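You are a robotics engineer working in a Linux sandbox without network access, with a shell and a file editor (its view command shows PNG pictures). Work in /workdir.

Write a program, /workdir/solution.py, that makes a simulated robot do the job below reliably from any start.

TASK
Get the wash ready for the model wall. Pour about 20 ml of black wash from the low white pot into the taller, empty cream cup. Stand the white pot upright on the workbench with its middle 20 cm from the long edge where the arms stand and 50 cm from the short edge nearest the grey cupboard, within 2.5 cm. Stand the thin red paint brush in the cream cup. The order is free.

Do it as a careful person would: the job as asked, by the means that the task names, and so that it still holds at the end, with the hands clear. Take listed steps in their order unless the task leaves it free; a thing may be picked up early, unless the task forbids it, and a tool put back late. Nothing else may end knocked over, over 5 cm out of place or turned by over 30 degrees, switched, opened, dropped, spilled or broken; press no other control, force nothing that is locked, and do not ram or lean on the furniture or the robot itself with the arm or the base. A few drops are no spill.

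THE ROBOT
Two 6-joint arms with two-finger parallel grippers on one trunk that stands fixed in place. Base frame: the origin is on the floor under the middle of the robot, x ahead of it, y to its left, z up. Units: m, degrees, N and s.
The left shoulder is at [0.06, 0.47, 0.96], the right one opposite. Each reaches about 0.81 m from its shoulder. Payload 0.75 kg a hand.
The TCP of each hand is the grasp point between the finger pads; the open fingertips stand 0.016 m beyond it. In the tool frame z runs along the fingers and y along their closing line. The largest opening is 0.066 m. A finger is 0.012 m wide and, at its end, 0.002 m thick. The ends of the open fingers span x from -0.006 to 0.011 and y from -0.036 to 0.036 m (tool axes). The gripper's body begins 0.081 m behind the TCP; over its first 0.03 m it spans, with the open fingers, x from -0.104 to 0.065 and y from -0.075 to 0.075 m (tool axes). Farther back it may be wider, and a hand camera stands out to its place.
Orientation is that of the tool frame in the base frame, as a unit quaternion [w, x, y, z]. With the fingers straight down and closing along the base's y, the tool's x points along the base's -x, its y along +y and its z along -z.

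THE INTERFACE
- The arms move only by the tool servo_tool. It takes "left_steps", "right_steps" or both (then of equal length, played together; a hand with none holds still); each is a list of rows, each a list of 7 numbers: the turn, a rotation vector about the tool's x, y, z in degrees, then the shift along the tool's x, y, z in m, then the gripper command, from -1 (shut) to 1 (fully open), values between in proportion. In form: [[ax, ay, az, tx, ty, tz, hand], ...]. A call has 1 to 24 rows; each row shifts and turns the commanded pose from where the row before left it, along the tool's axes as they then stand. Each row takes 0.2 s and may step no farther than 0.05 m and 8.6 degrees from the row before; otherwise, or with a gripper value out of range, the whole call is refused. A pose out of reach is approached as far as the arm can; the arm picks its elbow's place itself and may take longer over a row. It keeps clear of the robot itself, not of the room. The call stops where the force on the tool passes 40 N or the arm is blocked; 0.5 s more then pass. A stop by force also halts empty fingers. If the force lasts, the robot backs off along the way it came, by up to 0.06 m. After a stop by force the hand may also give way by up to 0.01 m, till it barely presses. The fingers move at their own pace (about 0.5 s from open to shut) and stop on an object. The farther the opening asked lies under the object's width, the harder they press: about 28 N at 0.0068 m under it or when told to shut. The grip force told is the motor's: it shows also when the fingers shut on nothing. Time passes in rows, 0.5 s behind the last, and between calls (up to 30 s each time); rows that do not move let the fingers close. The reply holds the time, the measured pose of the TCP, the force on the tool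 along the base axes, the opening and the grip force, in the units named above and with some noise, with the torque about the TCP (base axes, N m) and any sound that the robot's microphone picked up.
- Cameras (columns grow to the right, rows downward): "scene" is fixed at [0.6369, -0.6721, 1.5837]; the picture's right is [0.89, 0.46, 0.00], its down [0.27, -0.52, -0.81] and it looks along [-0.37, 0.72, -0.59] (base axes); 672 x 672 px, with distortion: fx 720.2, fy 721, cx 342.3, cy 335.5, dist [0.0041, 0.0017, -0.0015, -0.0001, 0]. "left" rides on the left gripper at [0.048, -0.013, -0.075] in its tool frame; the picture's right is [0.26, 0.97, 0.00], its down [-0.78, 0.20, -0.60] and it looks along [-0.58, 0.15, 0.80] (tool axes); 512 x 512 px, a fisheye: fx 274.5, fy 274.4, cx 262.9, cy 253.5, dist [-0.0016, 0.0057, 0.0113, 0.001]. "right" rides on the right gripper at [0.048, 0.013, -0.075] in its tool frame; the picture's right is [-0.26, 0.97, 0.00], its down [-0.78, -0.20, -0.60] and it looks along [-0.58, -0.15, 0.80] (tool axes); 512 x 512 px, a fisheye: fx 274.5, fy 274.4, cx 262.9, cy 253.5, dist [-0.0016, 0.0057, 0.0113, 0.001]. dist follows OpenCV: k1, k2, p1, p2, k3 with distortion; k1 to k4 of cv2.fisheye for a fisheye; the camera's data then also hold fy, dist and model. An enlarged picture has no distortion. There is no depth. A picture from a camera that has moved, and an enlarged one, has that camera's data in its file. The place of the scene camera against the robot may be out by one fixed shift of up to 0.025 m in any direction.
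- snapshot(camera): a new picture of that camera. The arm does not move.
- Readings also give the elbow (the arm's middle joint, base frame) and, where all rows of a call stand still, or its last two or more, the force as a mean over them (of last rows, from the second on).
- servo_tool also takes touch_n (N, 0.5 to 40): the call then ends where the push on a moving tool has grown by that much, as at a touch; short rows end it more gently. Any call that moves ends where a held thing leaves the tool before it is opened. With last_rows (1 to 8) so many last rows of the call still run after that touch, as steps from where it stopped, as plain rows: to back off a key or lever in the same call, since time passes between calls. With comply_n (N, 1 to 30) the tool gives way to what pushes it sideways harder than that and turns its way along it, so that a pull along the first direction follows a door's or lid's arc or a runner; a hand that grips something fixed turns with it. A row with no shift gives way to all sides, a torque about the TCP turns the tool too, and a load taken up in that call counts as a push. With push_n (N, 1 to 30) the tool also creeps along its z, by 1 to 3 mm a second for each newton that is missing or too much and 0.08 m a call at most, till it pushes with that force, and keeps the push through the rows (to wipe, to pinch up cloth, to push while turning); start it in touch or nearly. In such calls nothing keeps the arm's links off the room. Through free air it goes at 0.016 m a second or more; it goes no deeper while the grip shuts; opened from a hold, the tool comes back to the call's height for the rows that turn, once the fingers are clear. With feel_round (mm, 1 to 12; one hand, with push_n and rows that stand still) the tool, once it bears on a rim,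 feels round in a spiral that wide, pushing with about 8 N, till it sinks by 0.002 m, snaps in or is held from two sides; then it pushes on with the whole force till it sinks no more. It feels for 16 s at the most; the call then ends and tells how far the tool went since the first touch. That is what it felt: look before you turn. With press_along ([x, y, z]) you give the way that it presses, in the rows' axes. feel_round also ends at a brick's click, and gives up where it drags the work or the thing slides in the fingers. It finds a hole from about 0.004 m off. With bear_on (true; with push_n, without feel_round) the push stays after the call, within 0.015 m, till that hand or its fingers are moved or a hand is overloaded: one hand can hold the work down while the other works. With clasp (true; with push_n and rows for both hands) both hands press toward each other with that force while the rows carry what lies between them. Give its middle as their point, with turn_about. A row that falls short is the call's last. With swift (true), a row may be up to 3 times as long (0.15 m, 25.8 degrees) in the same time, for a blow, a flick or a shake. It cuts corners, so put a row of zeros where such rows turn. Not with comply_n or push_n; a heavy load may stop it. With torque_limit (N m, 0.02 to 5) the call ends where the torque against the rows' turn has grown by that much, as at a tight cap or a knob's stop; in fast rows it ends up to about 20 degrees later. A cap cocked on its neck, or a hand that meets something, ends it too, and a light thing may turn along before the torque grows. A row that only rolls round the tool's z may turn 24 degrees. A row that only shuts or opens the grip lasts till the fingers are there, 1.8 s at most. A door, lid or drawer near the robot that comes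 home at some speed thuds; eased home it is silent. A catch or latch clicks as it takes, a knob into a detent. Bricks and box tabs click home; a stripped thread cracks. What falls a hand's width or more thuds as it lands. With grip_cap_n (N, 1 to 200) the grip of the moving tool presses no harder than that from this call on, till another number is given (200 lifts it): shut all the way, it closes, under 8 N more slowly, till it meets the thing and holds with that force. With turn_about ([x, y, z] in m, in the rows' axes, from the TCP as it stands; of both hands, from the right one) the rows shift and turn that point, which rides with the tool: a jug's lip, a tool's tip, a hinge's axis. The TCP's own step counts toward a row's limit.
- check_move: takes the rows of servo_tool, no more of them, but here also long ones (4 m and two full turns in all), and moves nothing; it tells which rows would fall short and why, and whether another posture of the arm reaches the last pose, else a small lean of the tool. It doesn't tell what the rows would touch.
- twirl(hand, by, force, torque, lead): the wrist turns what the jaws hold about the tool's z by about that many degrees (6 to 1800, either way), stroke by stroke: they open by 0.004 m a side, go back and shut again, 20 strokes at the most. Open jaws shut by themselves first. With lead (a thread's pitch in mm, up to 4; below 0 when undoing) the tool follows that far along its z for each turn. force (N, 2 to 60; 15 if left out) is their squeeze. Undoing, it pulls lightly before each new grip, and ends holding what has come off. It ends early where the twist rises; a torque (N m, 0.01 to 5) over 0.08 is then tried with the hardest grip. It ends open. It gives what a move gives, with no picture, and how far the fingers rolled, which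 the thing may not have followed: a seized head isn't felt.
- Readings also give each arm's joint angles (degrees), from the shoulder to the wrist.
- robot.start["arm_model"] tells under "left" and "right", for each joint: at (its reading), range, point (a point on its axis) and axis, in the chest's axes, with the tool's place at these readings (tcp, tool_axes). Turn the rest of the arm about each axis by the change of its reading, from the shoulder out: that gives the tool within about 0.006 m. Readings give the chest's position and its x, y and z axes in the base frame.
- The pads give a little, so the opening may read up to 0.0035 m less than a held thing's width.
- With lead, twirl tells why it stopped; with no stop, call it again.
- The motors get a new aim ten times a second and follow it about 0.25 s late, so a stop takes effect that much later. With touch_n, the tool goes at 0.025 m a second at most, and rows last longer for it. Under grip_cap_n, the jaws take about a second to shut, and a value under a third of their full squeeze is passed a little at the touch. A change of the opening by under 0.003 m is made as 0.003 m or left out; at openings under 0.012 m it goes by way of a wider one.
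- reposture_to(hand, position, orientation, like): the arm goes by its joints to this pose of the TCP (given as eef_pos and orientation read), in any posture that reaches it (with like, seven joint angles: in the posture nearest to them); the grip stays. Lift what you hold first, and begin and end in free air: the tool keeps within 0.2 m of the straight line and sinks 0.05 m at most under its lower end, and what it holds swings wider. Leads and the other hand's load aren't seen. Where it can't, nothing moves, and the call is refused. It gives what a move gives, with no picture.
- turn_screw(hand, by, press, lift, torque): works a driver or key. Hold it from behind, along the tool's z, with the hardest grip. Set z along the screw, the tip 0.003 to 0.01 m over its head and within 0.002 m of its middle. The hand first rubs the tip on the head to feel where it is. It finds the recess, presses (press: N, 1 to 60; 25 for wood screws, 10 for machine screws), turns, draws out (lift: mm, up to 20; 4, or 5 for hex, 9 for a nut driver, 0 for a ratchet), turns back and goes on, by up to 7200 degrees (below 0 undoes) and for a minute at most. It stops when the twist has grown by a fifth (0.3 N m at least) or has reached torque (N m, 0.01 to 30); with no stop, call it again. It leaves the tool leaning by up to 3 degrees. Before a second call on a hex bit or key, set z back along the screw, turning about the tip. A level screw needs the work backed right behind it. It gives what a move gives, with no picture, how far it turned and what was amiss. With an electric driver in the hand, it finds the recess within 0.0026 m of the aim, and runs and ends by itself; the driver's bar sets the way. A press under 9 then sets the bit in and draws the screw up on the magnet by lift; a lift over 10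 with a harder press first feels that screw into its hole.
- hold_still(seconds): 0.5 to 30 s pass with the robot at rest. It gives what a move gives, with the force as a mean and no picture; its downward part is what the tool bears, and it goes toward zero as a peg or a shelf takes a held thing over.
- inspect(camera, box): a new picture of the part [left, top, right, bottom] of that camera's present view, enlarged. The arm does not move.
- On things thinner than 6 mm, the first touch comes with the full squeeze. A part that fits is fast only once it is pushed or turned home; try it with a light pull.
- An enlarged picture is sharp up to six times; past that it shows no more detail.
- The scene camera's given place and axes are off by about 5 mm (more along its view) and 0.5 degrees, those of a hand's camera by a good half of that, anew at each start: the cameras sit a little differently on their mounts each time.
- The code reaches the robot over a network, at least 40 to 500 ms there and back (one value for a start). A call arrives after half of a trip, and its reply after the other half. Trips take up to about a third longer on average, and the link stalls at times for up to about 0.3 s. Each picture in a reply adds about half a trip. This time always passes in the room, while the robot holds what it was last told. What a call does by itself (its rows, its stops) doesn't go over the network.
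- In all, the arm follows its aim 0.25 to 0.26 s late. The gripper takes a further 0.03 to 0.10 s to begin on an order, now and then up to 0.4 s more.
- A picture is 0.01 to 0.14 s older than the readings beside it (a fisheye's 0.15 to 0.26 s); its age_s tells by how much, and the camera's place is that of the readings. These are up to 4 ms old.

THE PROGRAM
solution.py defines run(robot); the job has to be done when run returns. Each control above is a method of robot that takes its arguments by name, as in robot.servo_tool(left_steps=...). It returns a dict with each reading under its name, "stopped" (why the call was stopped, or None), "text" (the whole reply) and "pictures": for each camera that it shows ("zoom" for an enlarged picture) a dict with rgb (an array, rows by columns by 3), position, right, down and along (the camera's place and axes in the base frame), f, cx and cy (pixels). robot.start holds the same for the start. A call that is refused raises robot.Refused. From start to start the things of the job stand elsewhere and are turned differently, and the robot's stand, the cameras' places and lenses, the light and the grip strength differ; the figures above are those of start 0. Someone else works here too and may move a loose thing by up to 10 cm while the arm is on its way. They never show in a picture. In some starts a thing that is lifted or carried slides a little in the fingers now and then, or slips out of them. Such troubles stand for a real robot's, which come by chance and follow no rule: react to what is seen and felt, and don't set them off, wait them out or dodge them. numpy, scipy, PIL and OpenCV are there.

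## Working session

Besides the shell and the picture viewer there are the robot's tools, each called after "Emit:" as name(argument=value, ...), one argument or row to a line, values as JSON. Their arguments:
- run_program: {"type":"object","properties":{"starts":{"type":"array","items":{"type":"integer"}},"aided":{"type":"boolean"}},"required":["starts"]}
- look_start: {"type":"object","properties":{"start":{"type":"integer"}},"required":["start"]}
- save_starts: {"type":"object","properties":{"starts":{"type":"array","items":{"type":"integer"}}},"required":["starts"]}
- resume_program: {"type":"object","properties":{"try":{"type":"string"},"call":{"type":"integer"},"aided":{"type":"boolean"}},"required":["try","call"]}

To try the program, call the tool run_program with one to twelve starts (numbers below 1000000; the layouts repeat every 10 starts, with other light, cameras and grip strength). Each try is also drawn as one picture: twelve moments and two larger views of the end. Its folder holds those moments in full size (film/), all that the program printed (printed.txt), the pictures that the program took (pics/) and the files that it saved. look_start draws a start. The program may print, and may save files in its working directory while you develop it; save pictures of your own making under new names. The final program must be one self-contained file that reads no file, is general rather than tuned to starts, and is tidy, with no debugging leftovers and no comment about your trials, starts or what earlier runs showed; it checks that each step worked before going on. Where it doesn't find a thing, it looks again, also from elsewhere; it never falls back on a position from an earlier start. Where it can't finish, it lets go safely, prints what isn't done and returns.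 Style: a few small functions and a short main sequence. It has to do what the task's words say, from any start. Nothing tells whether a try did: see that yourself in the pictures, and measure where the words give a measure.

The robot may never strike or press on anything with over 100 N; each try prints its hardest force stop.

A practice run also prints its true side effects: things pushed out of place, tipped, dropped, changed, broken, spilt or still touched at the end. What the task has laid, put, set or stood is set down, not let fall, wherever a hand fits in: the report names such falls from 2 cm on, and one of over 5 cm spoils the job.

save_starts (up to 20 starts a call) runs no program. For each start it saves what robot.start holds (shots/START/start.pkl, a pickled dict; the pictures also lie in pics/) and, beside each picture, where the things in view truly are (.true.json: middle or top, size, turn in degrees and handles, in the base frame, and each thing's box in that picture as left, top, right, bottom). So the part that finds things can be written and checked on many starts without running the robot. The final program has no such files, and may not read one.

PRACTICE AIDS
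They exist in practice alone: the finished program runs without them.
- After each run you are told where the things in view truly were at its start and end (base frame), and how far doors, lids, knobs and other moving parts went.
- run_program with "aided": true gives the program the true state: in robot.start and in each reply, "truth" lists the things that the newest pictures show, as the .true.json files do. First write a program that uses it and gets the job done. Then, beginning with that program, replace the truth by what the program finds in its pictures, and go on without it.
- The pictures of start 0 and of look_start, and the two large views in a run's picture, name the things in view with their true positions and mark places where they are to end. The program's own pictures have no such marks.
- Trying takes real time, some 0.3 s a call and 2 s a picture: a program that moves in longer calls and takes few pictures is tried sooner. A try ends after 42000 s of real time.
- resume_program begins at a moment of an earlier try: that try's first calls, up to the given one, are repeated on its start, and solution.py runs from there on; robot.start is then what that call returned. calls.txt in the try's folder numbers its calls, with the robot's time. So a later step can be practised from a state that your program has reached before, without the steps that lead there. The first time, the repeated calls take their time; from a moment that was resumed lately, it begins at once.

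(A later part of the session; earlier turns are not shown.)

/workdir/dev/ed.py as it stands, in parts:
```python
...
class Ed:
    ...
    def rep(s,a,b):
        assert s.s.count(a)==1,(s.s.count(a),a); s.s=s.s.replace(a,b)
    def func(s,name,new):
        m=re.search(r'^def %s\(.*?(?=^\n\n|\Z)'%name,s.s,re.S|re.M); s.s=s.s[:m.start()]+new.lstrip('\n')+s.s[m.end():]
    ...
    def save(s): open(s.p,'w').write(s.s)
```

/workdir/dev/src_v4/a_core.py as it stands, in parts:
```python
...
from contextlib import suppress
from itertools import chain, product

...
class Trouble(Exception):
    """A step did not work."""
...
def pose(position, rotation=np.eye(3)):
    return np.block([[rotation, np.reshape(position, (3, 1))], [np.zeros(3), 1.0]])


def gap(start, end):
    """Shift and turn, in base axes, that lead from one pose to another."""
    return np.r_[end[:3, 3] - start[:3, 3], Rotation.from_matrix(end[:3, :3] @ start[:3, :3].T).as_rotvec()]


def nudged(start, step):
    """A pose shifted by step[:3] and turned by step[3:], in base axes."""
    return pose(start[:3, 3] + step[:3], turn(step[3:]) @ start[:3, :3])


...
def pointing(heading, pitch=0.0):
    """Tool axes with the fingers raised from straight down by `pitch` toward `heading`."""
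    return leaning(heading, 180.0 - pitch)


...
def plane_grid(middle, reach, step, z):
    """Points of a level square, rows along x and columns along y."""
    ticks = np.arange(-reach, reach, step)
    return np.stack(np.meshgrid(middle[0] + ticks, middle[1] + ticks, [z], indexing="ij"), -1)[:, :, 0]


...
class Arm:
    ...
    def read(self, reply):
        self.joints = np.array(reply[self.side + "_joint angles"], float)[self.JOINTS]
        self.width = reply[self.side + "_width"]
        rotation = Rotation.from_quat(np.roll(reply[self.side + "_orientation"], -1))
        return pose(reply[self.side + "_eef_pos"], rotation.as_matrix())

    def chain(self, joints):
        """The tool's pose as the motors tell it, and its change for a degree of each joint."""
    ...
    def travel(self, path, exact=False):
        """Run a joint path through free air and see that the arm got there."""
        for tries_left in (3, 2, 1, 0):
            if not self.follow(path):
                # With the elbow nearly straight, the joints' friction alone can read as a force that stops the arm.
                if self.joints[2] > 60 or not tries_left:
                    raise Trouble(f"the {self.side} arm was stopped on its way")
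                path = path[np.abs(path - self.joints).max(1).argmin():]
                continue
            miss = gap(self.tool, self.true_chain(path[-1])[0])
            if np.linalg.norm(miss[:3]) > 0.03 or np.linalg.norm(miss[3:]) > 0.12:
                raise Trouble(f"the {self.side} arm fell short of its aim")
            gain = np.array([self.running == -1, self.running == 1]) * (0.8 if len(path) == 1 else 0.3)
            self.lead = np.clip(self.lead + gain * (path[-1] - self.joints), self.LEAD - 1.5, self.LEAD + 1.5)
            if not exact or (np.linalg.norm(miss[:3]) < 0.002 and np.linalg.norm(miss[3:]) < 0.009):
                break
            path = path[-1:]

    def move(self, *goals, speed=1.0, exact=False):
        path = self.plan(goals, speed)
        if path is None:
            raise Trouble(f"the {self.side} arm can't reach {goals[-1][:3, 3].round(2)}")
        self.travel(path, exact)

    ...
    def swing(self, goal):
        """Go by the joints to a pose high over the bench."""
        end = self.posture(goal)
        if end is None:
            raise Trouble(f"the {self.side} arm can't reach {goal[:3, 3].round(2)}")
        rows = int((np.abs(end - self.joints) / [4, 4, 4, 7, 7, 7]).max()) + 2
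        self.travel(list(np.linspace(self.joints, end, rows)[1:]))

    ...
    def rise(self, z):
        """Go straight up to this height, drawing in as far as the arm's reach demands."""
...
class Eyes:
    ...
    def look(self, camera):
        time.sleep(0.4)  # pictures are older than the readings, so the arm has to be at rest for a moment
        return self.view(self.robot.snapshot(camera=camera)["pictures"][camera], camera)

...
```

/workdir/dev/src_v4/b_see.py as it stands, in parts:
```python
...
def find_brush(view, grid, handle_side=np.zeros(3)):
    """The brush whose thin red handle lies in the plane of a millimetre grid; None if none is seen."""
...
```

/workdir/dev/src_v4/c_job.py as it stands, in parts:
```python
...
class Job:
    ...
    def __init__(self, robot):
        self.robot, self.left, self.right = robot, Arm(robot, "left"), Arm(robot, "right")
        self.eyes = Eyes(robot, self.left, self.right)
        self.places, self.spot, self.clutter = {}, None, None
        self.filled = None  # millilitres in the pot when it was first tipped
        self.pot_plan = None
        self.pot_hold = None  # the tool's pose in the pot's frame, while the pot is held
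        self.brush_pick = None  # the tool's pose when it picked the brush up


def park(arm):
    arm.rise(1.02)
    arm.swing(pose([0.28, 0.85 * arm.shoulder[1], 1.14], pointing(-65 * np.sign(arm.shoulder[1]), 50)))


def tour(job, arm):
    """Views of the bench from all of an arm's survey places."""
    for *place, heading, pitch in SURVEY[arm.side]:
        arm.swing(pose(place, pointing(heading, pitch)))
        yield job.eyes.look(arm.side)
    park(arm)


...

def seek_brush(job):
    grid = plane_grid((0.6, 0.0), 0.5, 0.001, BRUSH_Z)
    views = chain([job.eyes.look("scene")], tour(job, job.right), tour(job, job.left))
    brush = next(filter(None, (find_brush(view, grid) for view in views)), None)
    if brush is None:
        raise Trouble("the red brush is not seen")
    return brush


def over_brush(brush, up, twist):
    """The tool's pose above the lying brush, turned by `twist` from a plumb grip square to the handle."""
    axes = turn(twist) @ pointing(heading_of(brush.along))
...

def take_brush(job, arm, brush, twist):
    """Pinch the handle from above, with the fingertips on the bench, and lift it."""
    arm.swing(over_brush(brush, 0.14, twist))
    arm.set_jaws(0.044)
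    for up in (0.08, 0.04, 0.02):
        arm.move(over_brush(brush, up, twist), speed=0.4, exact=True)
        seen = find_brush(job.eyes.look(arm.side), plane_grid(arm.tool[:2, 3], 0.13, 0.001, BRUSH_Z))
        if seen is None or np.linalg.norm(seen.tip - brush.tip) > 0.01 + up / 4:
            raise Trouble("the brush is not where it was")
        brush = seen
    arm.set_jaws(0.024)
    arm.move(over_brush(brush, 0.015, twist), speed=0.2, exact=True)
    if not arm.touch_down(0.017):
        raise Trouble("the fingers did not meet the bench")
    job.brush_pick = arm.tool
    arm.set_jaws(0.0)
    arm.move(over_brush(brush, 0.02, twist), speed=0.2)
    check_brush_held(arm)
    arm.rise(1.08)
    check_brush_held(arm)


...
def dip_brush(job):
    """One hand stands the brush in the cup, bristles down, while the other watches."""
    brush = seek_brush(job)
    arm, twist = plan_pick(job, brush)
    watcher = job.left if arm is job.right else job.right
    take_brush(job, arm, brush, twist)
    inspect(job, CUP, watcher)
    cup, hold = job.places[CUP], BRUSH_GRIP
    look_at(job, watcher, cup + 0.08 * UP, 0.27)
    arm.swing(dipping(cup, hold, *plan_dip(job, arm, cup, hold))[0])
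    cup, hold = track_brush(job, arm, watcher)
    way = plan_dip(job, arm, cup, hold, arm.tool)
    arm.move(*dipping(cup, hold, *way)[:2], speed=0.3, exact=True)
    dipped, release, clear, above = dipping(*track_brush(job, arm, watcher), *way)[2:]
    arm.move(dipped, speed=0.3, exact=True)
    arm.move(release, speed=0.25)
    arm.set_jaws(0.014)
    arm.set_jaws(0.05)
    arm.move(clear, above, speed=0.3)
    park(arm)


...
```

View /workdir/dev/v.png

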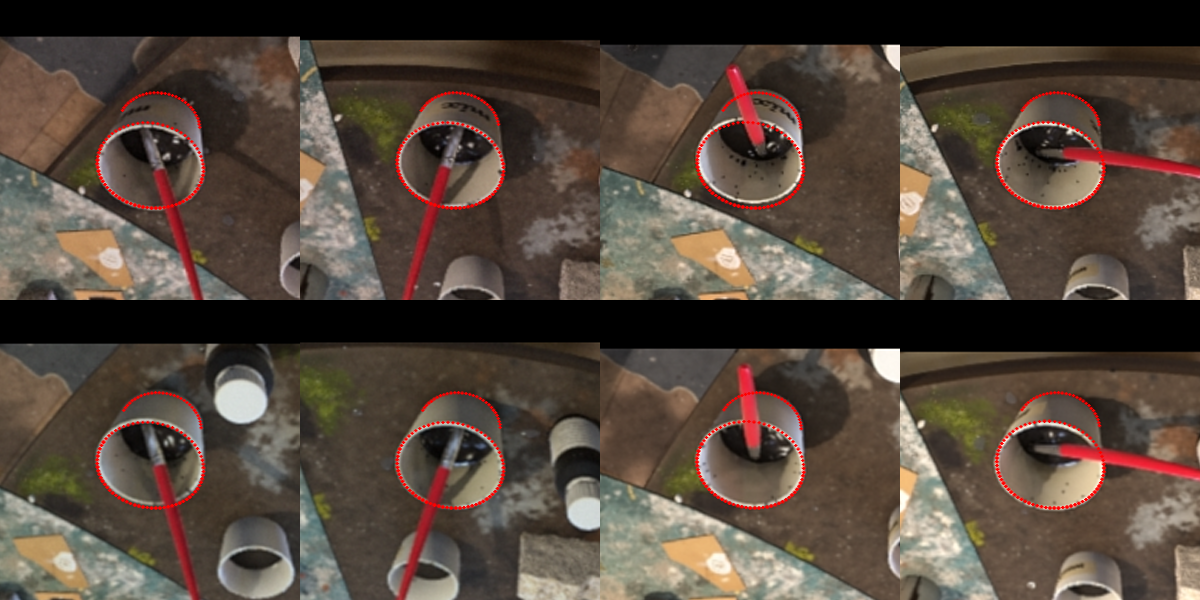

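```bash
cd /workdir && python3 - <<'E'
exec(open('/workdir/dev/ed.py').read())
e=Ed('a_core.py')
e.rep("from itertools import chain, product","from itertools import chain, islice, product")
e.rep("(0.8 if len(path) == 1 else 0.3)","(0.8 if len(path) == 1 else 0.5)")
e.save()
e=Ed('c_job.py')
e.func('park','''
def park(arm):
    arm.rise(1.02)
    lead = arm.lead  # the friction in the folded posture tells nothing about that over the bench
    arm.swing(pose([0.28, 0.85 * arm.shoulder[1], 1.14], pointing(-65 * np.sign(arm.shoulder[1]), 50)))
    arm.lead = lead
''')
e.func('seek_brush','''
def seek_brush(job):
    """Find the lying brush; each new search goes on to a sighting from another place."""
    job.brush_searches += 1
    grid = plane_grid((0.6, 0.0), 0.5, 0.001, BRUSH_Z)
    views = chain([job.eyes.look("scene")], tour(job, job.right), tour(job, job.left))
    sightings = list(islice(filter(None, (find_brush(view, grid) for view in views)), job.brush_searches))
    if not sightings:
        raise Trouble("the red brush is not seen")
    return sightings[-1]
''')
e.rep("        self.brush_pick = None","        self.brush_searches = 0\n        self.brush_pick = None")
e.rep("    take_brush(job, arm, brush, twist)\n","    park(watcher)\n    take_brush(job, arm, brush, twist)\n")
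e.rep("    arm.move(release, speed=0.25)\n","    for share in (0.4, 0.7, 1.0):\n        arm.move(nudged(dipped, share * gap(dipped, release)), speed=0.25)\n")
e.rep("tries=4","tries=6")
e.save()
E
dev/build.sh
```

```text
1133 solution.py
```

Emit:
run_program(
  starts=[85,90,91,92,93,94,95,96,97,98,99],
)

```text
start 85: the program ran to its end; ended at 390 s after 184 calls; force stops 0; side effects: none; picture: runs/030_start85/film.png
truly, at the start (base frame, m): wash pot middle [0.493, 0.172, 0.883], turned 98.0 degrees; mixing cup middle [0.352, 0.097, 0.89], turned -19.0 degrees; workbench top [0.7, -0.19, 0.86], turned 90.0 degrees; red paint brush middle [0.309, -0.232, 0.867], turned 91.0 degrees; lid middle [0.35, 0.25, 0.953], turned 65.0 degrees; lid middle [0.358, 0.308, 0.953], turned 77.0 degrees; black paint bottle middle [0.35, 0.25, 0.909], turned 65.0 degrees; lid middle [0.35, 0.366, 0.953], turned 89.0 degrees; model wall middle [0.406, -0.15, 0.895], turned 137.0 degrees; long palette middle [0.393, -0.016, 0.864], turned 90.0 degrees; white paint bottle middle [0.358, 0.308, 0.909], turned 77.0 degrees; square palette middle [0.448, -0.088, 0.864], turned 90.0 degrees; lid middle [0.358, 0.424, 0.953], turned 101.0 degrees; grey paint bottle middle [0.35, 0.366, 0.909], turned 89.0 degrees; cracked wall end middle [0.453, -0.195, 0.88], turned 137.0 degrees; rinse tin middle [0.528, -0.035, 0.901], turned 90.0 degrees
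truly, at the end (base frame, m): wash pot middle [0.505, 0.148, 0.883], turned 105.0 degrees; mixing cup middle [0.352, 0.097, 0.89], turned -19.0 degrees; workbench top [0.7, -0.19, 0.86], turned 90.0 degrees; red paint brush middle [0.338, 0.129, 0.931], turned -59.0 degrees; lid middle [0.35, 0.366, 0.953], turned 89.0 degrees; lid middle [0.358, 0.424, 0.953], turned 101.0 degrees; lid middle [0.358, 0.308, 0.953], turned 77.0 degrees; lid middle [0.35, 0.25, 0.953], turned 65.0 degrees; grey paint bottle middle [0.35, 0.366, 0.909], turned 89.0 degrees; umber paint bottle middle [0.358, 0.424, 0.909], turned 101.0 degrees; white paint bottle middle [0.358, 0.308, 0.909], turned 77.0 degrees; dryer heat switch middle [0.431, -0.424, 0.902], slid to 0.01 (shut 0.0, open 0.02); dryer speed switch middle [0.437, -0.476, 0.91], slid to 0.0 (shut 0.0, open 0.02); black paint bottle middle [0.35, 0.25, 0.909], turned 65.0 degrees; hair dryer middle [0.487, -0.469, 0.9], turned 6.0 degrees; small model wall middle [0.47, 0.28, 0.889], turned -84.0 degrees
truly, parts that move: dryer heat switch slides from 0 (shut) to 20 (open) mm: 10 at the start, 10 to 10 on the way, 10 at the end; dryer speed switch slides from 0 (shut) to 20 (open) mm: 0 at the start, 0 to 0 on the way, 0 at the end; water spray bottle trigger turns from 0 (shut) to 20 (open) degrees: -0 at the start, -0 to -0 on the way, -0 at the end
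cup 0.0; pot 36.2; cup 17.3; pot 17.6; By their levels, the pot has given 19 ml and the cup holds 17 ml.
pot 17.6; cup 20.3;

start 90: the program ran to its end; ended at 384 s after 205 calls; force stops 0; side effects: none; picture: runs/030_start90/film.png
truly, at the start (base frame, m): wash pot middle [0.532, 0.222, 0.883], turned 133.0 degrees; mixing cup middle [0.386, 0.222, 0.89], turned -102.0 degrees; workbench top [0.75, -0.09, 0.86], turned 90.0 degrees; red paint brush middle [0.359, -0.132, 0.867], turned 91.0 degrees; lid middle [0.4, 0.35, 0.953], turned 65.0 degrees; lid middle [0.408, 0.408, 0.953], turned 77.0 degrees; black paint bottle middle [0.4, 0.35, 0.909], turned 65.0 degrees; white paint bottle middle [0.408, 0.408, 0.909], turned 77.0 degrees; lid middle [0.4, 0.466, 0.953], turned 89.0 degrees; dryer speed switch middle [0.487, -0.376, 0.91], slid to 0.0 (shut 0.0, open 0.02); long palette middle [0.443, 0.084, 0.864], turned 90.0 degrees; dryer heat switch middle [0.481, -0.324, 0.902], slid to 0.01 (shut 0.0, open 0.02); hair dryer middle [0.537, -0.369, 0.9], turned 6.0 degrees; grey paint bottle middle [0.4, 0.466, 0.909], turned 89.0 degrees; lid middle [0.408, 0.524, 0.953], turned 101.0 degrees; small model wall middle [0.52, 0.38, 0.889], turned -84.0 degrees
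truly, at the end (base frame, m): wash pot middle [0.551, 0.247, 0.883], turned 106.0 degrees; mixing cup middle [0.386, 0.222, 0.89], turned -102.0 degrees; workbench top [0.75, -0.09, 0.86], turned 90.0 degrees; red paint brush middle [0.358, 0.242, 0.931], turned -35.0 degrees; lid middle [0.4, 0.35, 0.953], turned 65.0 degrees; lid middle [0.408, 0.408, 0.953], turned 77.0 degrees; lid middle [0.4, 0.466, 0.953], turned 89.0 degrees; lid middle [0.408, 0.524, 0.953], turned 101.0 degrees; black paint bottle middle [0.4, 0.35, 0.909], turned 65.0 degrees; white paint bottle middle [0.408, 0.408, 0.909], turned 77.0 degrees; grey paint bottle middle [0.4, 0.466, 0.909], turned 89.0 degrees; lid middle [0.4, 0.582, 0.953], turned 113.0 degrees; umber paint bottle middle [0.408, 0.524, 0.909], turned 101.0 degrees; dryer speed switch middle [0.487, -0.376, 0.91], slid to 0.0 (shut 0.0, open 0.02); ochre paint bottle middle [0.4, 0.582, 0.909], turned 113.0 degrees; dryer heat switch middle [0.481, -0.324, 0.902], slid to 0.01 (shut 0.0, open 0.02)
truly, parts that move: dryer speed switch slides from 0 (shut) to 20 (open) mm: 0 at the start, 0 to 0 on the way, 0 at the end; dryer heat switch slides from 0 (shut) to 20 (open) mm: 10 at the start, 10 to 10 on the way, 10 at the end; water spray bottle trigger turns from 0 (shut) to 20 (open) degrees: -0 at the start, -0 to -0 on the way, -0 at the end
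cup 0.0; pot 41.0; cup 19.4; pot 21.6; By their levels, the pot has given 19 ml and the cup holds 19 ml.
pot 21.5; stand_brush: the brush is not where it was
cup 18.2;

start 91: the program ran to its end; ended at 368 s after 173 calls; force stops 0; side effects: none; picture: runs/030_start91/film.png
truly, at the start (base frame, m): wash pot middle [0.632, 0.251, 0.883], turned -136.0 degrees; mixing cup middle [0.411, 0.202, 0.89], turned 54.0 degrees; workbench top [0.75, -0.09, 0.86], turned 90.0 degrees; red paint brush middle [0.359, -0.132, 0.867], turned 91.0 degrees; lid middle [0.408, 0.408, 0.953], turned 77.0 degrees; lid middle [0.4, 0.466, 0.953], turned 89.0 degrees; lid middle [0.4, 0.35, 0.953], turned 65.0 degrees; lid middle [0.408, 0.524, 0.953], turned 101.0 degrees; white paint bottle middle [0.408, 0.408, 0.909], turned 77.0 degrees; grey paint bottle middle [0.4, 0.466, 0.909], turned 89.0 degrees; black paint bottle middle [0.4, 0.35, 0.909], turned 65.0 degrees; lid middle [0.4, 0.582, 0.953], turned 113.0 degrees; umber paint bottle middle [0.408, 0.524, 0.909], turned 101.0 degrees; small model wall middle [0.52, 0.38, 0.889], turned -84.0 degrees; ochre paint bottle middle [0.4, 0.582, 0.909], turned 113.0 degrees; model wall middle [0.456, -0.05, 0.895], turned 137.0 degrees
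truly, at the end (base frame, m): wash pot middle [0.553, 0.249, 0.883], turned -109.0 degrees; mixing cup middle [0.411, 0.202, 0.89], turned 54.0 degrees; workbench top [0.75, -0.09, 0.86], turned 90.0 degrees; red paint brush middle [0.445, 0.206, 0.93], turned -175.0 degrees; lid middle [0.408, 0.408, 0.953], turned 77.0 degrees; lid middle [0.4, 0.35, 0.953], turned 65.0 degrees; lid middle [0.4, 0.466, 0.953], turned 89.0 degrees; lid middle [0.408, 0.524, 0.953], turned 101.0 degrees; white paint bottle middle [0.408, 0.408, 0.909], turned 77.0 degrees; black paint bottle middle [0.4, 0.35, 0.909], turned 65.0 degrees; grey paint bottle middle [0.4, 0.466, 0.909], turned 89.0 degrees; lid middle [0.4, 0.582, 0.953], turned 113.0 degrees; umber paint bottle middle [0.408, 0.524, 0.909], turned 101.0 degrees; dryer speed switch middle [0.487, -0.376, 0.91], slid to 0.0 (shut 0.0, open 0.02); dryer heat switch middle [0.481, -0.324, 0.902], slid to 0.01 (shut 0.0, open 0.02); ochre paint bottle middle [0.4, 0.582, 0.909], turned 113.0 degrees
truly, parts that move: dryer heat switch slides from 0 (shut) to 20 (open) mm: 10 at the start, 10 to 10 on the way, 10 at the end; dryer speed switch slides from 0 (shut) to 20 (open) mm: 0 at the start, 0 to 0 on the way, 0 at the end; water spray bottle trigger turns from 0 (shut) to 20 (open) degrees: -0 at the start, -0 to -0 on the way, -0 at the end
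cup 0.0; pot 37.7; cup 17.5; pot 18.3; By their levels, the pot has given 19 ml and the cup holds 17 ml.
pot 18.3; cup 19.4;

start 92: the program ran to its end; ended at 391 s after 181 calls; force stops 0; side effects: none; picture: runs/030_start92/film.png
truly, at the start (base frame, m): wash pot middle [0.645, 0.276, 0.883], turned 95.0 degrees; mixing cup middle [0.448, 0.172, 0.89], turned -75.0 degrees; workbench top [0.75, -0.09, 0.86], turned 90.0 degrees; red paint brush middle [0.359, -0.132, 0.867], turned 91.0 degrees; lid middle [0.4, 0.582, 0.953], turned 113.0 degrees; brush pot middle [0.425, 0.67, 0.913], turned 90.0 degrees; dryer speed switch middle [0.487, -0.376, 0.91], slid to 0.0 (shut 0.0, open 0.02); ochre paint bottle middle [0.4, 0.582, 0.909], turned 113.0 degrees; lid middle [0.408, 0.524, 0.953], turned 101.0 degrees; dryer heat switch middle [0.481, -0.324, 0.902], slid to 0.01 (shut 0.0, open 0.02); hair dryer middle [0.537, -0.369, 0.9], turned 6.0 degrees; umber paint bottle middle [0.408, 0.524, 0.909], turned 101.0 degrees; lid middle [0.4, 0.466, 0.953], turned 89.0 degrees; grey paint bottle middle [0.4, 0.466, 0.909], turned 89.0 degrees; lid middle [0.408, 0.408, 0.953], turned 77.0 degrees; white paint bottle middle [0.408, 0.408, 0.909], turned 77.0 degrees
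truly, at the end (base frame, m): wash pot middle [0.552, 0.245, 0.883], turned 79.0 degrees; mixing cup middle [0.448, 0.172, 0.89], turned -75.0 degrees; workbench top [0.75, -0.09, 0.86], turned 90.0 degrees; red paint brush middle [0.437, 0.205, 0.931], turned -65.0 degrees; lid middle [0.408, 0.408, 0.953], turned 77.0 degrees; lid middle [0.4, 0.35, 0.953], turned 65.0 degrees; lid middle [0.4, 0.466, 0.953], turned 89.0 degrees; lid middle [0.408, 0.524, 0.953], turned 101.0 degrees; white paint bottle middle [0.408, 0.408, 0.909], turned 77.0 degrees; black paint bottle middle [0.4, 0.35, 0.909], turned 65.0 degrees; grey paint bottle middle [0.4, 0.466, 0.909], turned 89.0 degrees; lid middle [0.4, 0.582, 0.953], turned 113.0 degrees; umber paint bottle middle [0.408, 0.524, 0.909], turned 101.0 degrees; dryer speed switch middle [0.487, -0.376, 0.91], slid to 0.0 (shut 0.0, open 0.02); ochre paint bottle middle [0.4, 0.582, 0.909], turned 113.0 degrees; dryer heat switch middle [0.481, -0.324, 0.902], slid to 0.01 (shut 0.0, open 0.02)
truly, parts that move: dryer speed switch slides from 0 (shut) to 20 (open) mm: 0 at the start, 0 to 0 on the way, 0 at the end; dryer heat switch slides from 0 (shut) to 20 (open) mm: 10 at the start, 10 to 10 on the way, 10 at the end; water spray bottle trigger turns from 0 (shut) to 20 (open) degrees: -0 at the start, -0 to -0 on the way, -0 at the end
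cup 0.0; pot 43.5; cup 20.5; pot 24.4; By their levels, the pot has given 19 ml and the cup holds 21 ml.
pot 24.4; cup 17.4;

start 93: the program ran to its end; ended at 366 s after 188 calls; force stops 0; side effects: none; picture: runs/030_start93/film.png
truly, at the start (base frame, m): wash pot middle [0.693, 0.221, 0.883], turned -21.0 degrees; mixing cup middle [0.342, 0.175, 0.89], turned -173.0 degrees; workbench top [0.7, -0.14, 0.86], turned 90.0 degrees; red paint brush middle [0.309, -0.182, 0.867], turned 91.0 degrees; lid middle [0.35, 0.3, 0.953], turned 65.0 degrees; lid middle [0.358, 0.358, 0.953], turned 77.0 degrees; black paint bottle middle [0.35, 0.3, 0.909], turned 65.0 degrees; lid middle [0.35, 0.416, 0.953], turned 89.0 degrees; white paint bottle middle [0.358, 0.358, 0.909], turned 77.0 degrees; grey paint bottle middle [0.35, 0.416, 0.909], turned 89.0 degrees; lid middle [0.358, 0.474, 0.953], turned 101.0 degrees; dryer speed switch middle [0.437, -0.426, 0.91], slid to 0.0 (shut 0.0, open 0.02); small model wall middle [0.47, 0.33, 0.889], turned -84.0 degrees; dryer heat switch middle [0.431, -0.374, 0.902], slid to 0.01 (shut 0.0, open 0.02); umber paint bottle middle [0.358, 0.474, 0.909], turned 101.0 degrees; hair dryer middle [0.487, -0.419, 0.9], turned 6.0 degrees
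truly, at the end (base frame, m): wash pot middle [0.502, 0.203, 0.883], turned -42.0 degrees; mixing cup middle [0.342, 0.175, 0.89], turned -173.0 degrees; workbench top [0.7, -0.14, 0.86], turned 90.0 degrees; red paint brush middle [0.376, 0.179, 0.93], turned -173.0 degrees; lid middle [0.35, 0.416, 0.953], turned 89.0 degrees; lid middle [0.358, 0.358, 0.953], turned 77.0 degrees; lid middle [0.358, 0.474, 0.953], turned 101.0 degrees; lid middle [0.35, 0.3, 0.953], turned 65.0 degrees; lid middle [0.35, 0.532, 0.953], turned 113.0 degrees; grey paint bottle middle [0.35, 0.416, 0.909], turned 89.0 degrees; white paint bottle middle [0.358, 0.358, 0.909], turned 77.0 degrees; umber paint bottle middle [0.358, 0.474, 0.909], turned 101.0 degrees; black paint bottle middle [0.35, 0.3, 0.909], turned 65.0 degrees; dryer speed switch middle [0.437, -0.426, 0.91], slid to 0.0 (shut 0.0, open 0.02); ochre paint bottle middle [0.35, 0.532, 0.909], turned 113.0 degrees; dryer heat switch middle [0.431, -0.374, 0.902], slid to 0.01 (shut 0.0, open 0.02)
truly, parts that move: dryer speed switch slides from 0 (shut) to 20 (open) mm: 0 at the start, 0 to 0 on the way, 0 at the end; dryer heat switch slides from 0 (shut) to 20 (open) mm: 10 at the start, 10 to 10 on the way, 10 at the end; water spray bottle trigger turns from 0 (shut) to 20 (open) degrees: -0 at the start, -0 to -0 on the way, -0 at the end
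cup 0.0; pot 43.8; cup 17.0; pot 25.4; By their levels, the pot has given 18 ml and the cup holds 17 ml.
pot 25.4; cup 18.1;

start 94: the program ran to its end; ended at 389 s after 180 calls; force stops 0; side effects: none; picture: runs/030_start94/film.png
truly, at the start (base frame, m): wash pot middle [0.655, 0.2, 0.883], turned -74.0 degrees; mixing cup middle [0.391, 0.174, 0.89], turned -106.0 degrees; workbench top [0.7, -0.14, 0.86], turned 90.0 degrees; red paint brush middle [0.309, -0.182, 0.867], turned 91.0 degrees; lid middle [0.35, 0.3, 0.953], turned 65.0 degrees; lid middle [0.358, 0.358, 0.953], turned 77.0 degrees; black paint bottle middle [0.35, 0.3, 0.909], turned 65.0 degrees; model wall middle [0.406, -0.1, 0.895], turned 137.0 degrees; lid middle [0.35, 0.416, 0.953], turned 89.0 degrees; white paint bottle middle [0.358, 0.358, 0.909], turned 77.0 degrees; long palette middle [0.393, 0.034, 0.864], turned 90.0 degrees; square palette middle [0.448, -0.038, 0.864], turned 90.0 degrees; grey paint bottle middle [0.35, 0.416, 0.909], turned 89.0 degrees; cracked wall end middle [0.453, -0.145, 0.88], turned 137.0 degrees; lid middle [0.358, 0.474, 0.953], turned 101.0 degrees; small model wall middle [0.47, 0.33, 0.889], turned -84.0 degrees
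truly, at the end (base frame, m): wash pot middle [0.498, 0.197, 0.883], turned -134.0 degrees; mixing cup middle [0.391, 0.174, 0.89], turned -106.0 degrees; workbench top [0.7, -0.14, 0.86], turned 90.0 degrees; red paint brush middle [0.425, 0.18, 0.931], turned -170.0 degrees; lid middle [0.35, 0.416, 0.953], turned 89.0 degrees; lid middle [0.358, 0.358, 0.953], turned 77.0 degrees; lid middle [0.358, 0.474, 0.953], turned 101.0 degrees; lid middle [0.35, 0.3, 0.953], turned 65.0 degrees; grey paint bottle middle [0.35, 0.416, 0.909], turned 89.0 degrees; white paint bottle middle [0.358, 0.358, 0.909], turned 77.0 degrees; umber paint bottle middle [0.358, 0.474, 0.909], turned 101.0 degrees; black paint bottle middle [0.35, 0.3, 0.909], turned 65.0 degrees; ochre paint bottle middle [0.35, 0.532, 0.909], turned 113.0 degrees; dryer speed switch middle [0.437, -0.426, 0.91], slid to 0.0 (shut 0.0, open 0.02); dryer heat switch middle [0.431, -0.374, 0.902], slid to 0.01 (shut 0.0, open 0.02); hair dryer middle [0.487, -0.419, 0.9], turned 6.0 degrees
truly, parts that move: dryer heat switch slides from 0 (shut) to 20 (open) mm: 10 at the start, 10 to 10 on the way, 10 at the end; dryer speed switch slides from 0 (shut) to 20 (open) mm: 0 at the start, 0 to 0 on the way, 0 at the end; water spray bottle trigger turns from 0 (shut) to 20 (open) degrees: -0 at the start, -0 to -0 on the way, -0 at the end
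cup 0.0; pot 37.6; cup 18.9; pot 18.4; By their levels, the pot has given 19 ml and the cup holds 19 ml.
pot 18.4; cup 23.0;

start 95: the program ran to its end; ended at 382 s after 178 calls; force stops 0; side effects: none; picture: runs/030_start95/film.png
truly, at the start (base frame, m): wash pot middle [0.493, 0.172, 0.883], turned 98.0 degrees; mixing cup middle [0.352, 0.097, 0.89], turned -19.0 degrees; workbench top [0.7, -0.19, 0.86], turned 90.0 degrees; red paint brush middle [0.309, -0.232, 0.867], turned 91.0 degrees; lid middle [0.35, 0.25, 0.953], turned 65.0 degrees; lid middle [0.358, 0.308, 0.953], turned 77.0 degrees; black paint bottle middle [0.35, 0.25, 0.909], turned 65.0 degrees; lid middle [0.35, 0.366, 0.953], turned 89.0 degrees; white paint bottle middle [0.358, 0.308, 0.909], turned 77.0 degrees; model wall middle [0.406, -0.15, 0.895], turned 137.0 degrees; grey paint bottle middle [0.35, 0.366, 0.909], turned 89.0 degrees; lid middle [0.358, 0.424, 0.953], turned 101.0 degrees; long palette middle [0.393, -0.016, 0.864], turned 90.0 degrees; square palette middle [0.448, -0.088, 0.864], turned 90.0 degrees; small model wall middle [0.47, 0.281, 0.889], turned -84.0 degrees; umber paint bottle middle [0.358, 0.424, 0.909], turned 101.0 degrees
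truly, at the end (base frame, m): wash pot middle [0.501, 0.15, 0.883], turned 66.0 degrees; mixing cup middle [0.354, 0.096, 0.89], turned -20.0 degrees; workbench top [0.7, -0.19, 0.86], turned 90.0 degrees; red paint brush middle [0.32, 0.093, 0.931], turned 0.0 degrees; lid middle [0.35, 0.366, 0.953], turned 89.0 degrees; lid middle [0.358, 0.424, 0.953], turned 101.0 degrees; lid middle [0.358, 0.308, 0.953], turned 77.0 degrees; lid middle [0.35, 0.25, 0.953], turned 65.0 degrees; grey paint bottle middle [0.35, 0.366, 0.909], turned 89.0 degrees; umber paint bottle middle [0.358, 0.424, 0.909], turned 101.0 degrees; ochre paint bottle middle [0.35, 0.482, 0.909], turned 113.0 degrees; white paint bottle middle [0.358, 0.308, 0.909], turned 77.0 degrees; dryer heat switch middle [0.431, -0.424, 0.902], slid to 0.01 (shut 0.0, open 0.02); dryer speed switch middle [0.437, -0.476, 0.91], slid to 0.0 (shut 0.0, open 0.02); black paint bottle middle [0.35, 0.25, 0.909], turned 65.0 degrees; hair dryer middle [0.487, -0.469, 0.9], turned 6.0 degrees
truly, parts that move: dryer heat switch slides from 0 (shut) to 20 (open) mm: 10 at the start, 10 to 10 on the way, 10 at the end; dryer speed switch slides from 0 (shut) to 20 (open) mm: 0 at the start, 0 to 0 on the way, 0 at the end; water spray bottle trigger turns from 0 (shut) to 20 (open) degrees: -0 at the start, -0 to -0 on the way, -0 at the end
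cup 0.0; pot 40.0; cup 17.4; pot 21.5; By their levels, the pot has given 19 ml and the cup holds 17 ml.
pot 21.5; cup 17.4;

start 96: the program ran to its end; ended at 430 s after 214 calls; force stops 0; side effects: none; picture: runs/030_start96/film.png
truly, at the start (base frame, m): wash pot middle [0.682, 0.235, 0.883], turned 115.0 degrees; mixing cup middle [0.411, 0.177, 0.89], turned 26.0 degrees; workbench top [0.75, -0.14, 0.86], turned 90.0 degrees; red paint brush middle [0.359, -0.182, 0.867], turned 91.0 degrees; lid middle [0.4, 0.532, 0.953], turned 113.0 degrees; brush pot middle [0.425, 0.62, 0.913], turned 90.0 degrees; dryer speed switch middle [0.487, -0.426, 0.91], slid to 0.0 (shut 0.0, open 0.02); dryer heat switch middle [0.481, -0.374, 0.902], slid to 0.01 (shut 0.0, open 0.02); ochre paint bottle middle [0.4, 0.532, 0.909], turned 113.0 degrees; lid middle [0.408, 0.474, 0.953], turned 101.0 degrees; hair dryer middle [0.537, -0.419, 0.9], turned 6.0 degrees; umber paint bottle middle [0.408, 0.474, 0.909], turned 101.0 degrees; lid middle [0.4, 0.416, 0.953], turned 89.0 degrees; grey paint bottle middle [0.4, 0.416, 0.909], turned 89.0 degrees; water spray bottle middle [0.59, 0.62, 0.972], turned 150.0 degrees; lid middle [0.408, 0.358, 0.953], turned 77.0 degrees
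truly, at the end (base frame, m): wash pot middle [0.556, 0.198, 0.883], turned 117.0 degrees; mixing cup middle [0.411, 0.177, 0.89], turned 26.0 degrees; workbench top [0.75, -0.14, 0.86], turned 90.0 degrees; red paint brush middle [0.446, 0.18, 0.931], turned -175.0 degrees; lid middle [0.4, 0.416, 0.953], turned 89.0 degrees; lid middle [0.408, 0.358, 0.953], turned 77.0 degrees; lid middle [0.408, 0.474, 0.953], turned 101.0 degrees; lid middle [0.4, 0.3, 0.953], turned 65.0 degrees; lid middle [0.4, 0.532, 0.953], turned 113.0 degrees; grey paint bottle middle [0.4, 0.416, 0.909], turned 89.0 degrees; white paint bottle middle [0.408, 0.358, 0.909], turned 77.0 degrees; umber paint bottle middle [0.408, 0.474, 0.909], turned 101.0 degrees; black paint bottle middle [0.4, 0.3, 0.909], turned 65.0 degrees; ochre paint bottle middle [0.4, 0.532, 0.909], turned 113.0 degrees; dryer speed switch middle [0.487, -0.426, 0.91], slid to 0.0 (shut 0.0, open 0.02); dryer heat switch middle [0.481, -0.374, 0.902], slid to 0.01 (shut 0.0, open 0.02)
truly, parts that move: dryer speed switch slides from 0 (shut) to 20 (open) mm: 0 at the start, 0 to 0 on the way, 0 at the end; dryer heat switch slides from 0 (shut) to 20 (open) mm: 10 at the start, 10 to 10 on the way, 10 at the end; water spray bottle trigger turns from 0 (shut) to 20 (open) degrees: -0 at the start, -0 to -0 on the way, -0 at the end
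cup 0.0; pot 46.4; cup 18.8; pot 27.4; By their levels, the pot has given 19 ml and the cup holds 19 ml.
pot 27.3; stand_brush: the right arm was stopped on its way
cup 18.8;

start 97: the program ran to its end; ended at 404 s after 186 calls; force stops 0; side effects: none; picture: runs/030_start97/film.png
truly, at the start (base frame, m): wash pot middle [0.665, 0.197, 0.883], turned 14.0 degrees; mixing cup middle [0.384, 0.125, 0.89], turned 167.0 degrees; workbench top [0.7, -0.14, 0.86], turned 90.0 degrees; red paint brush middle [0.309, -0.182, 0.867], turned 91.0 degrees; model wall middle [0.406, -0.1, 0.895], turned 137.0 degrees; lid middle [0.35, 0.532, 0.953], turned 113.0 degrees; brush pot middle [0.375, 0.62, 0.913], turned 90.0 degrees; long palette middle [0.393, 0.034, 0.864], turned 90.0 degrees; foam offcut middle [0.33, 0.082, 0.861], turned 140.0 degrees; ochre paint bottle middle [0.35, 0.532, 0.909], turned 113.0 degrees; square palette middle [0.448, -0.038, 0.864], turned 90.0 degrees; lid middle [0.358, 0.474, 0.953], turned 101.0 degrees; cracked wall end middle [0.453, -0.145, 0.88], turned 137.0 degrees; rinse tin middle [0.528, 0.015, 0.901], turned 90.0 degrees; umber paint bottle middle [0.358, 0.474, 0.909], turned 101.0 degrees; lid middle [0.35, 0.416, 0.953], turned 89.0 degrees
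truly, at the end (base frame, m): wash pot middle [0.5, 0.199, 0.883], turned 6.0 degrees; mixing cup middle [0.384, 0.125, 0.89], turned 167.0 degrees; workbench top [0.7, -0.14, 0.86], turned 90.0 degrees; red paint brush middle [0.369, 0.156, 0.931], turned -58.0 degrees; lid middle [0.35, 0.416, 0.953], turned 89.0 degrees; lid middle [0.358, 0.358, 0.953], turned 77.0 degrees; lid middle [0.358, 0.474, 0.953], turned 101.0 degrees; lid middle [0.35, 0.3, 0.953], turned 65.0 degrees; lid middle [0.35, 0.532, 0.953], turned 113.0 degrees; grey paint bottle middle [0.35, 0.416, 0.909], turned 89.0 degrees; white paint bottle middle [0.358, 0.358, 0.909], turned 77.0 degrees; umber paint bottle middle [0.358, 0.474, 0.909], turned 101.0 degrees; black paint bottle middle [0.35, 0.3, 0.909], turned 65.0 degrees; ochre paint bottle middle [0.35, 0.532, 0.909], turned 113.0 degrees; dryer speed switch middle [0.437, -0.426, 0.91], slid to 0.0 (shut 0.0, open 0.02); dryer heat switch middle [0.431, -0.374, 0.902], slid to 0.01 (shut 0.0, open 0.02)
truly, parts that move: dryer heat switch slides from 0 (shut) to 20 (open) mm: 10 at the start, 10 to 10 on the way, 10 at the end; dryer speed switch slides from 0 (shut) to 20 (open) mm: 0 at the start, 0 to 0 on the way, 0 at the end; water spray bottle trigger turns from 0 (shut) to 20 (open) degrees: -0 at the start, -0 to -0 on the way, -0 at the end
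cup 0.0; pot 40.6; cup 17.7; pot 22.4; By their levels, the pot has given 18 ml and the cup holds 18 ml.
pot 22.4; cup 16.5;

start 98: the program ran to its end; ended at 376 s after 178 calls; force stops 0; side effects: none; picture: runs/030_start98/film.png
truly, at the start (base frame, m): wash pot middle [0.622, 0.187, 0.883], turned -21.0 degrees; mixing cup middle [0.412, 0.217, 0.89], turned 106.0 degrees; workbench top [0.75, -0.14, 0.86], turned 90.0 degrees; red paint brush middle [0.359, -0.181, 0.867], turned 91.0 degrees; lid middle [0.4, 0.3, 0.953], turned 65.0 degrees; lid middle [0.408, 0.358, 0.953], turned 77.0 degrees; lid middle [0.4, 0.416, 0.953], turned 89.0 degrees; black paint bottle middle [0.4, 0.3, 0.909], turned 65.0 degrees; white paint bottle middle [0.408, 0.358, 0.909], turned 77.0 degrees; model wall middle [0.456, -0.1, 0.895], turned 137.0 degrees; lid middle [0.408, 0.474, 0.953], turned 101.0 degrees; grey paint bottle middle [0.4, 0.416, 0.909], turned 89.0 degrees; long palette middle [0.443, 0.034, 0.864], turned 90.0 degrees; umber paint bottle middle [0.408, 0.474, 0.909], turned 101.0 degrees; square palette middle [0.498, -0.038, 0.864], turned 90.0 degrees; cracked wall end middle [0.503, -0.144, 0.88], turned 137.0 degrees
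truly, at the end (base frame, m): wash pot middle [0.551, 0.2, 0.883], turned 1.0 degrees; mixing cup middle [0.412, 0.217, 0.89], turned 106.0 degrees; workbench top [0.75, -0.14, 0.86], turned 90.0 degrees; red paint brush middle [0.445, 0.207, 0.931], turned 163.0 degrees; lid middle [0.4, 0.416, 0.953], turned 89.0 degrees; lid middle [0.408, 0.358, 0.953], turned 77.0 degrees; lid middle [0.408, 0.474, 0.953], turned 101.0 degrees; lid middle [0.4, 0.3, 0.953], turned 65.0 degrees; lid middle [0.4, 0.532, 0.953], turned 113.0 degrees; grey paint bottle middle [0.4, 0.416, 0.909], turned 89.0 degrees; white paint bottle middle [0.408, 0.358, 0.909], turned 77.0 degrees; umber paint bottle middle [0.408, 0.474, 0.909], turned 101.0 degrees; black paint bottle middle [0.4, 0.3, 0.909], turned 65.0 degrees; ochre paint bottle middle [0.4, 0.532, 0.909], turned 113.0 degrees; dryer speed switch middle [0.487, -0.426, 0.91], slid to 0.0 (shut 0.0, open 0.02); dryer heat switch middle [0.481, -0.374, 0.902], slid to 0.01 (shut 0.0, open 0.02)
truly, parts that move: dryer heat switch slides from 0 (shut) to 20 (open) mm: 10 at the start, 10 to 10 on the way, 10 at the end; dryer speed switch slides from 0 (shut) to 20 (open) mm: 0 at the start, 0 to 0 on the way, 0 at the end; water spray bottle trigger turns from 0 (shut) to 20 (open) degrees: -0 at the start, -0 to -0 on the way, -0 at the end
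cup 0.0; pot 45.9; cup 18.9; pot 26.5; By their levels, the pot has given 19 ml and the cup holds 19 ml.
pot 26.3; cup 20.7;

start 99: the program ran to its end; ended at 390 s after 180 calls; force stops 0; side effects: none; picture: runs/030_start99/film.png
truly, at the start (base frame, m): wash pot middle [0.633, 0.138, 0.883], turned -40.0 degrees; mixing cup middle [0.399, 0.13, 0.89], turned -34.0 degrees; workbench top [0.75, -0.19, 0.86], turned 90.0 degrees; red paint brush middle [0.359, -0.232, 0.867], turned 91.0 degrees; lid middle [0.4, 0.482, 0.953], turned 113.0 degrees; brush pot middle [0.425, 0.57, 0.913], turned 90.0 degrees; model wall middle [0.456, -0.15, 0.895], turned 137.0 degrees; long palette middle [0.443, -0.016, 0.864], turned 90.0 degrees; ochre paint bottle middle [0.4, 0.482, 0.909], turned 113.0 degrees; lid middle [0.408, 0.424, 0.953], turned 101.0 degrees; square palette middle [0.498, -0.088, 0.864], turned 90.0 degrees; cracked wall end middle [0.503, -0.195, 0.88], turned 137.0 degrees; umber paint bottle middle [0.408, 0.424, 0.909], turned 101.0 degrees; rinse tin middle [0.578, -0.035, 0.901], turned 90.0 degrees; lid middle [0.4, 0.366, 0.953], turned 89.0 degrees; lid middle [0.4, 0.25, 0.953], turned 65.0 degrees
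truly, at the end (base frame, m): wash pot middle [0.557, 0.153, 0.883], turned -42.0 degrees; mixing cup middle [0.399, 0.13, 0.89], turned -35.0 degrees; workbench top [0.75, -0.19, 0.86], turned 90.0 degrees; red paint brush middle [0.384, 0.161, 0.93], turned -63.0 degrees; lid middle [0.4, 0.366, 0.953], turned 89.0 degrees; lid middle [0.408, 0.424, 0.953], turned 101.0 degrees; lid middle [0.4, 0.482, 0.953], turned 113.0 degrees; lid middle [0.408, 0.308, 0.953], turned 77.0 degrees; lid middle [0.4, 0.25, 0.953], turned 65.0 degrees; grey paint bottle middle [0.4, 0.366, 0.909], turned 89.0 degrees; umber paint bottle middle [0.408, 0.424, 0.909], turned 101.0 degrees; ochre paint bottle middle [0.4, 0.482, 0.909], turned 113.0 degrees; white paint bottle middle [0.408, 0.308, 0.909], turned 77.0 degrees; black paint bottle middle [0.4, 0.25, 0.909], turned 65.0 degrees; dryer heat switch middle [0.481, -0.424, 0.902], slid to 0.01 (shut 0.0, open 0.02); dryer speed switch middle [0.487, -0.476, 0.91], slid to 0.0 (shut 0.0, open 0.02)
truly, parts that move: dryer heat switch slides from 0 (shut) to 20 (open) mm: 10 at the start, 10 to 10 on the way, 10 at the end; dryer speed switch slides from 0 (shut) to 20 (open) mm: 0 at the start, 0 to 0 on the way, 0 at the end; water spray bottle trigger turns from 0 (shut) to 20 (open) degrees: -0 at the start, -0 to -0 on the way, -0 at the end
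cup 0.0; pot 35.4; cup 19.8; pot 16.1; By their levels, the pot has given 19 ml and the cup holds 20 ml.
pot 16.0; cup 19.3;
```

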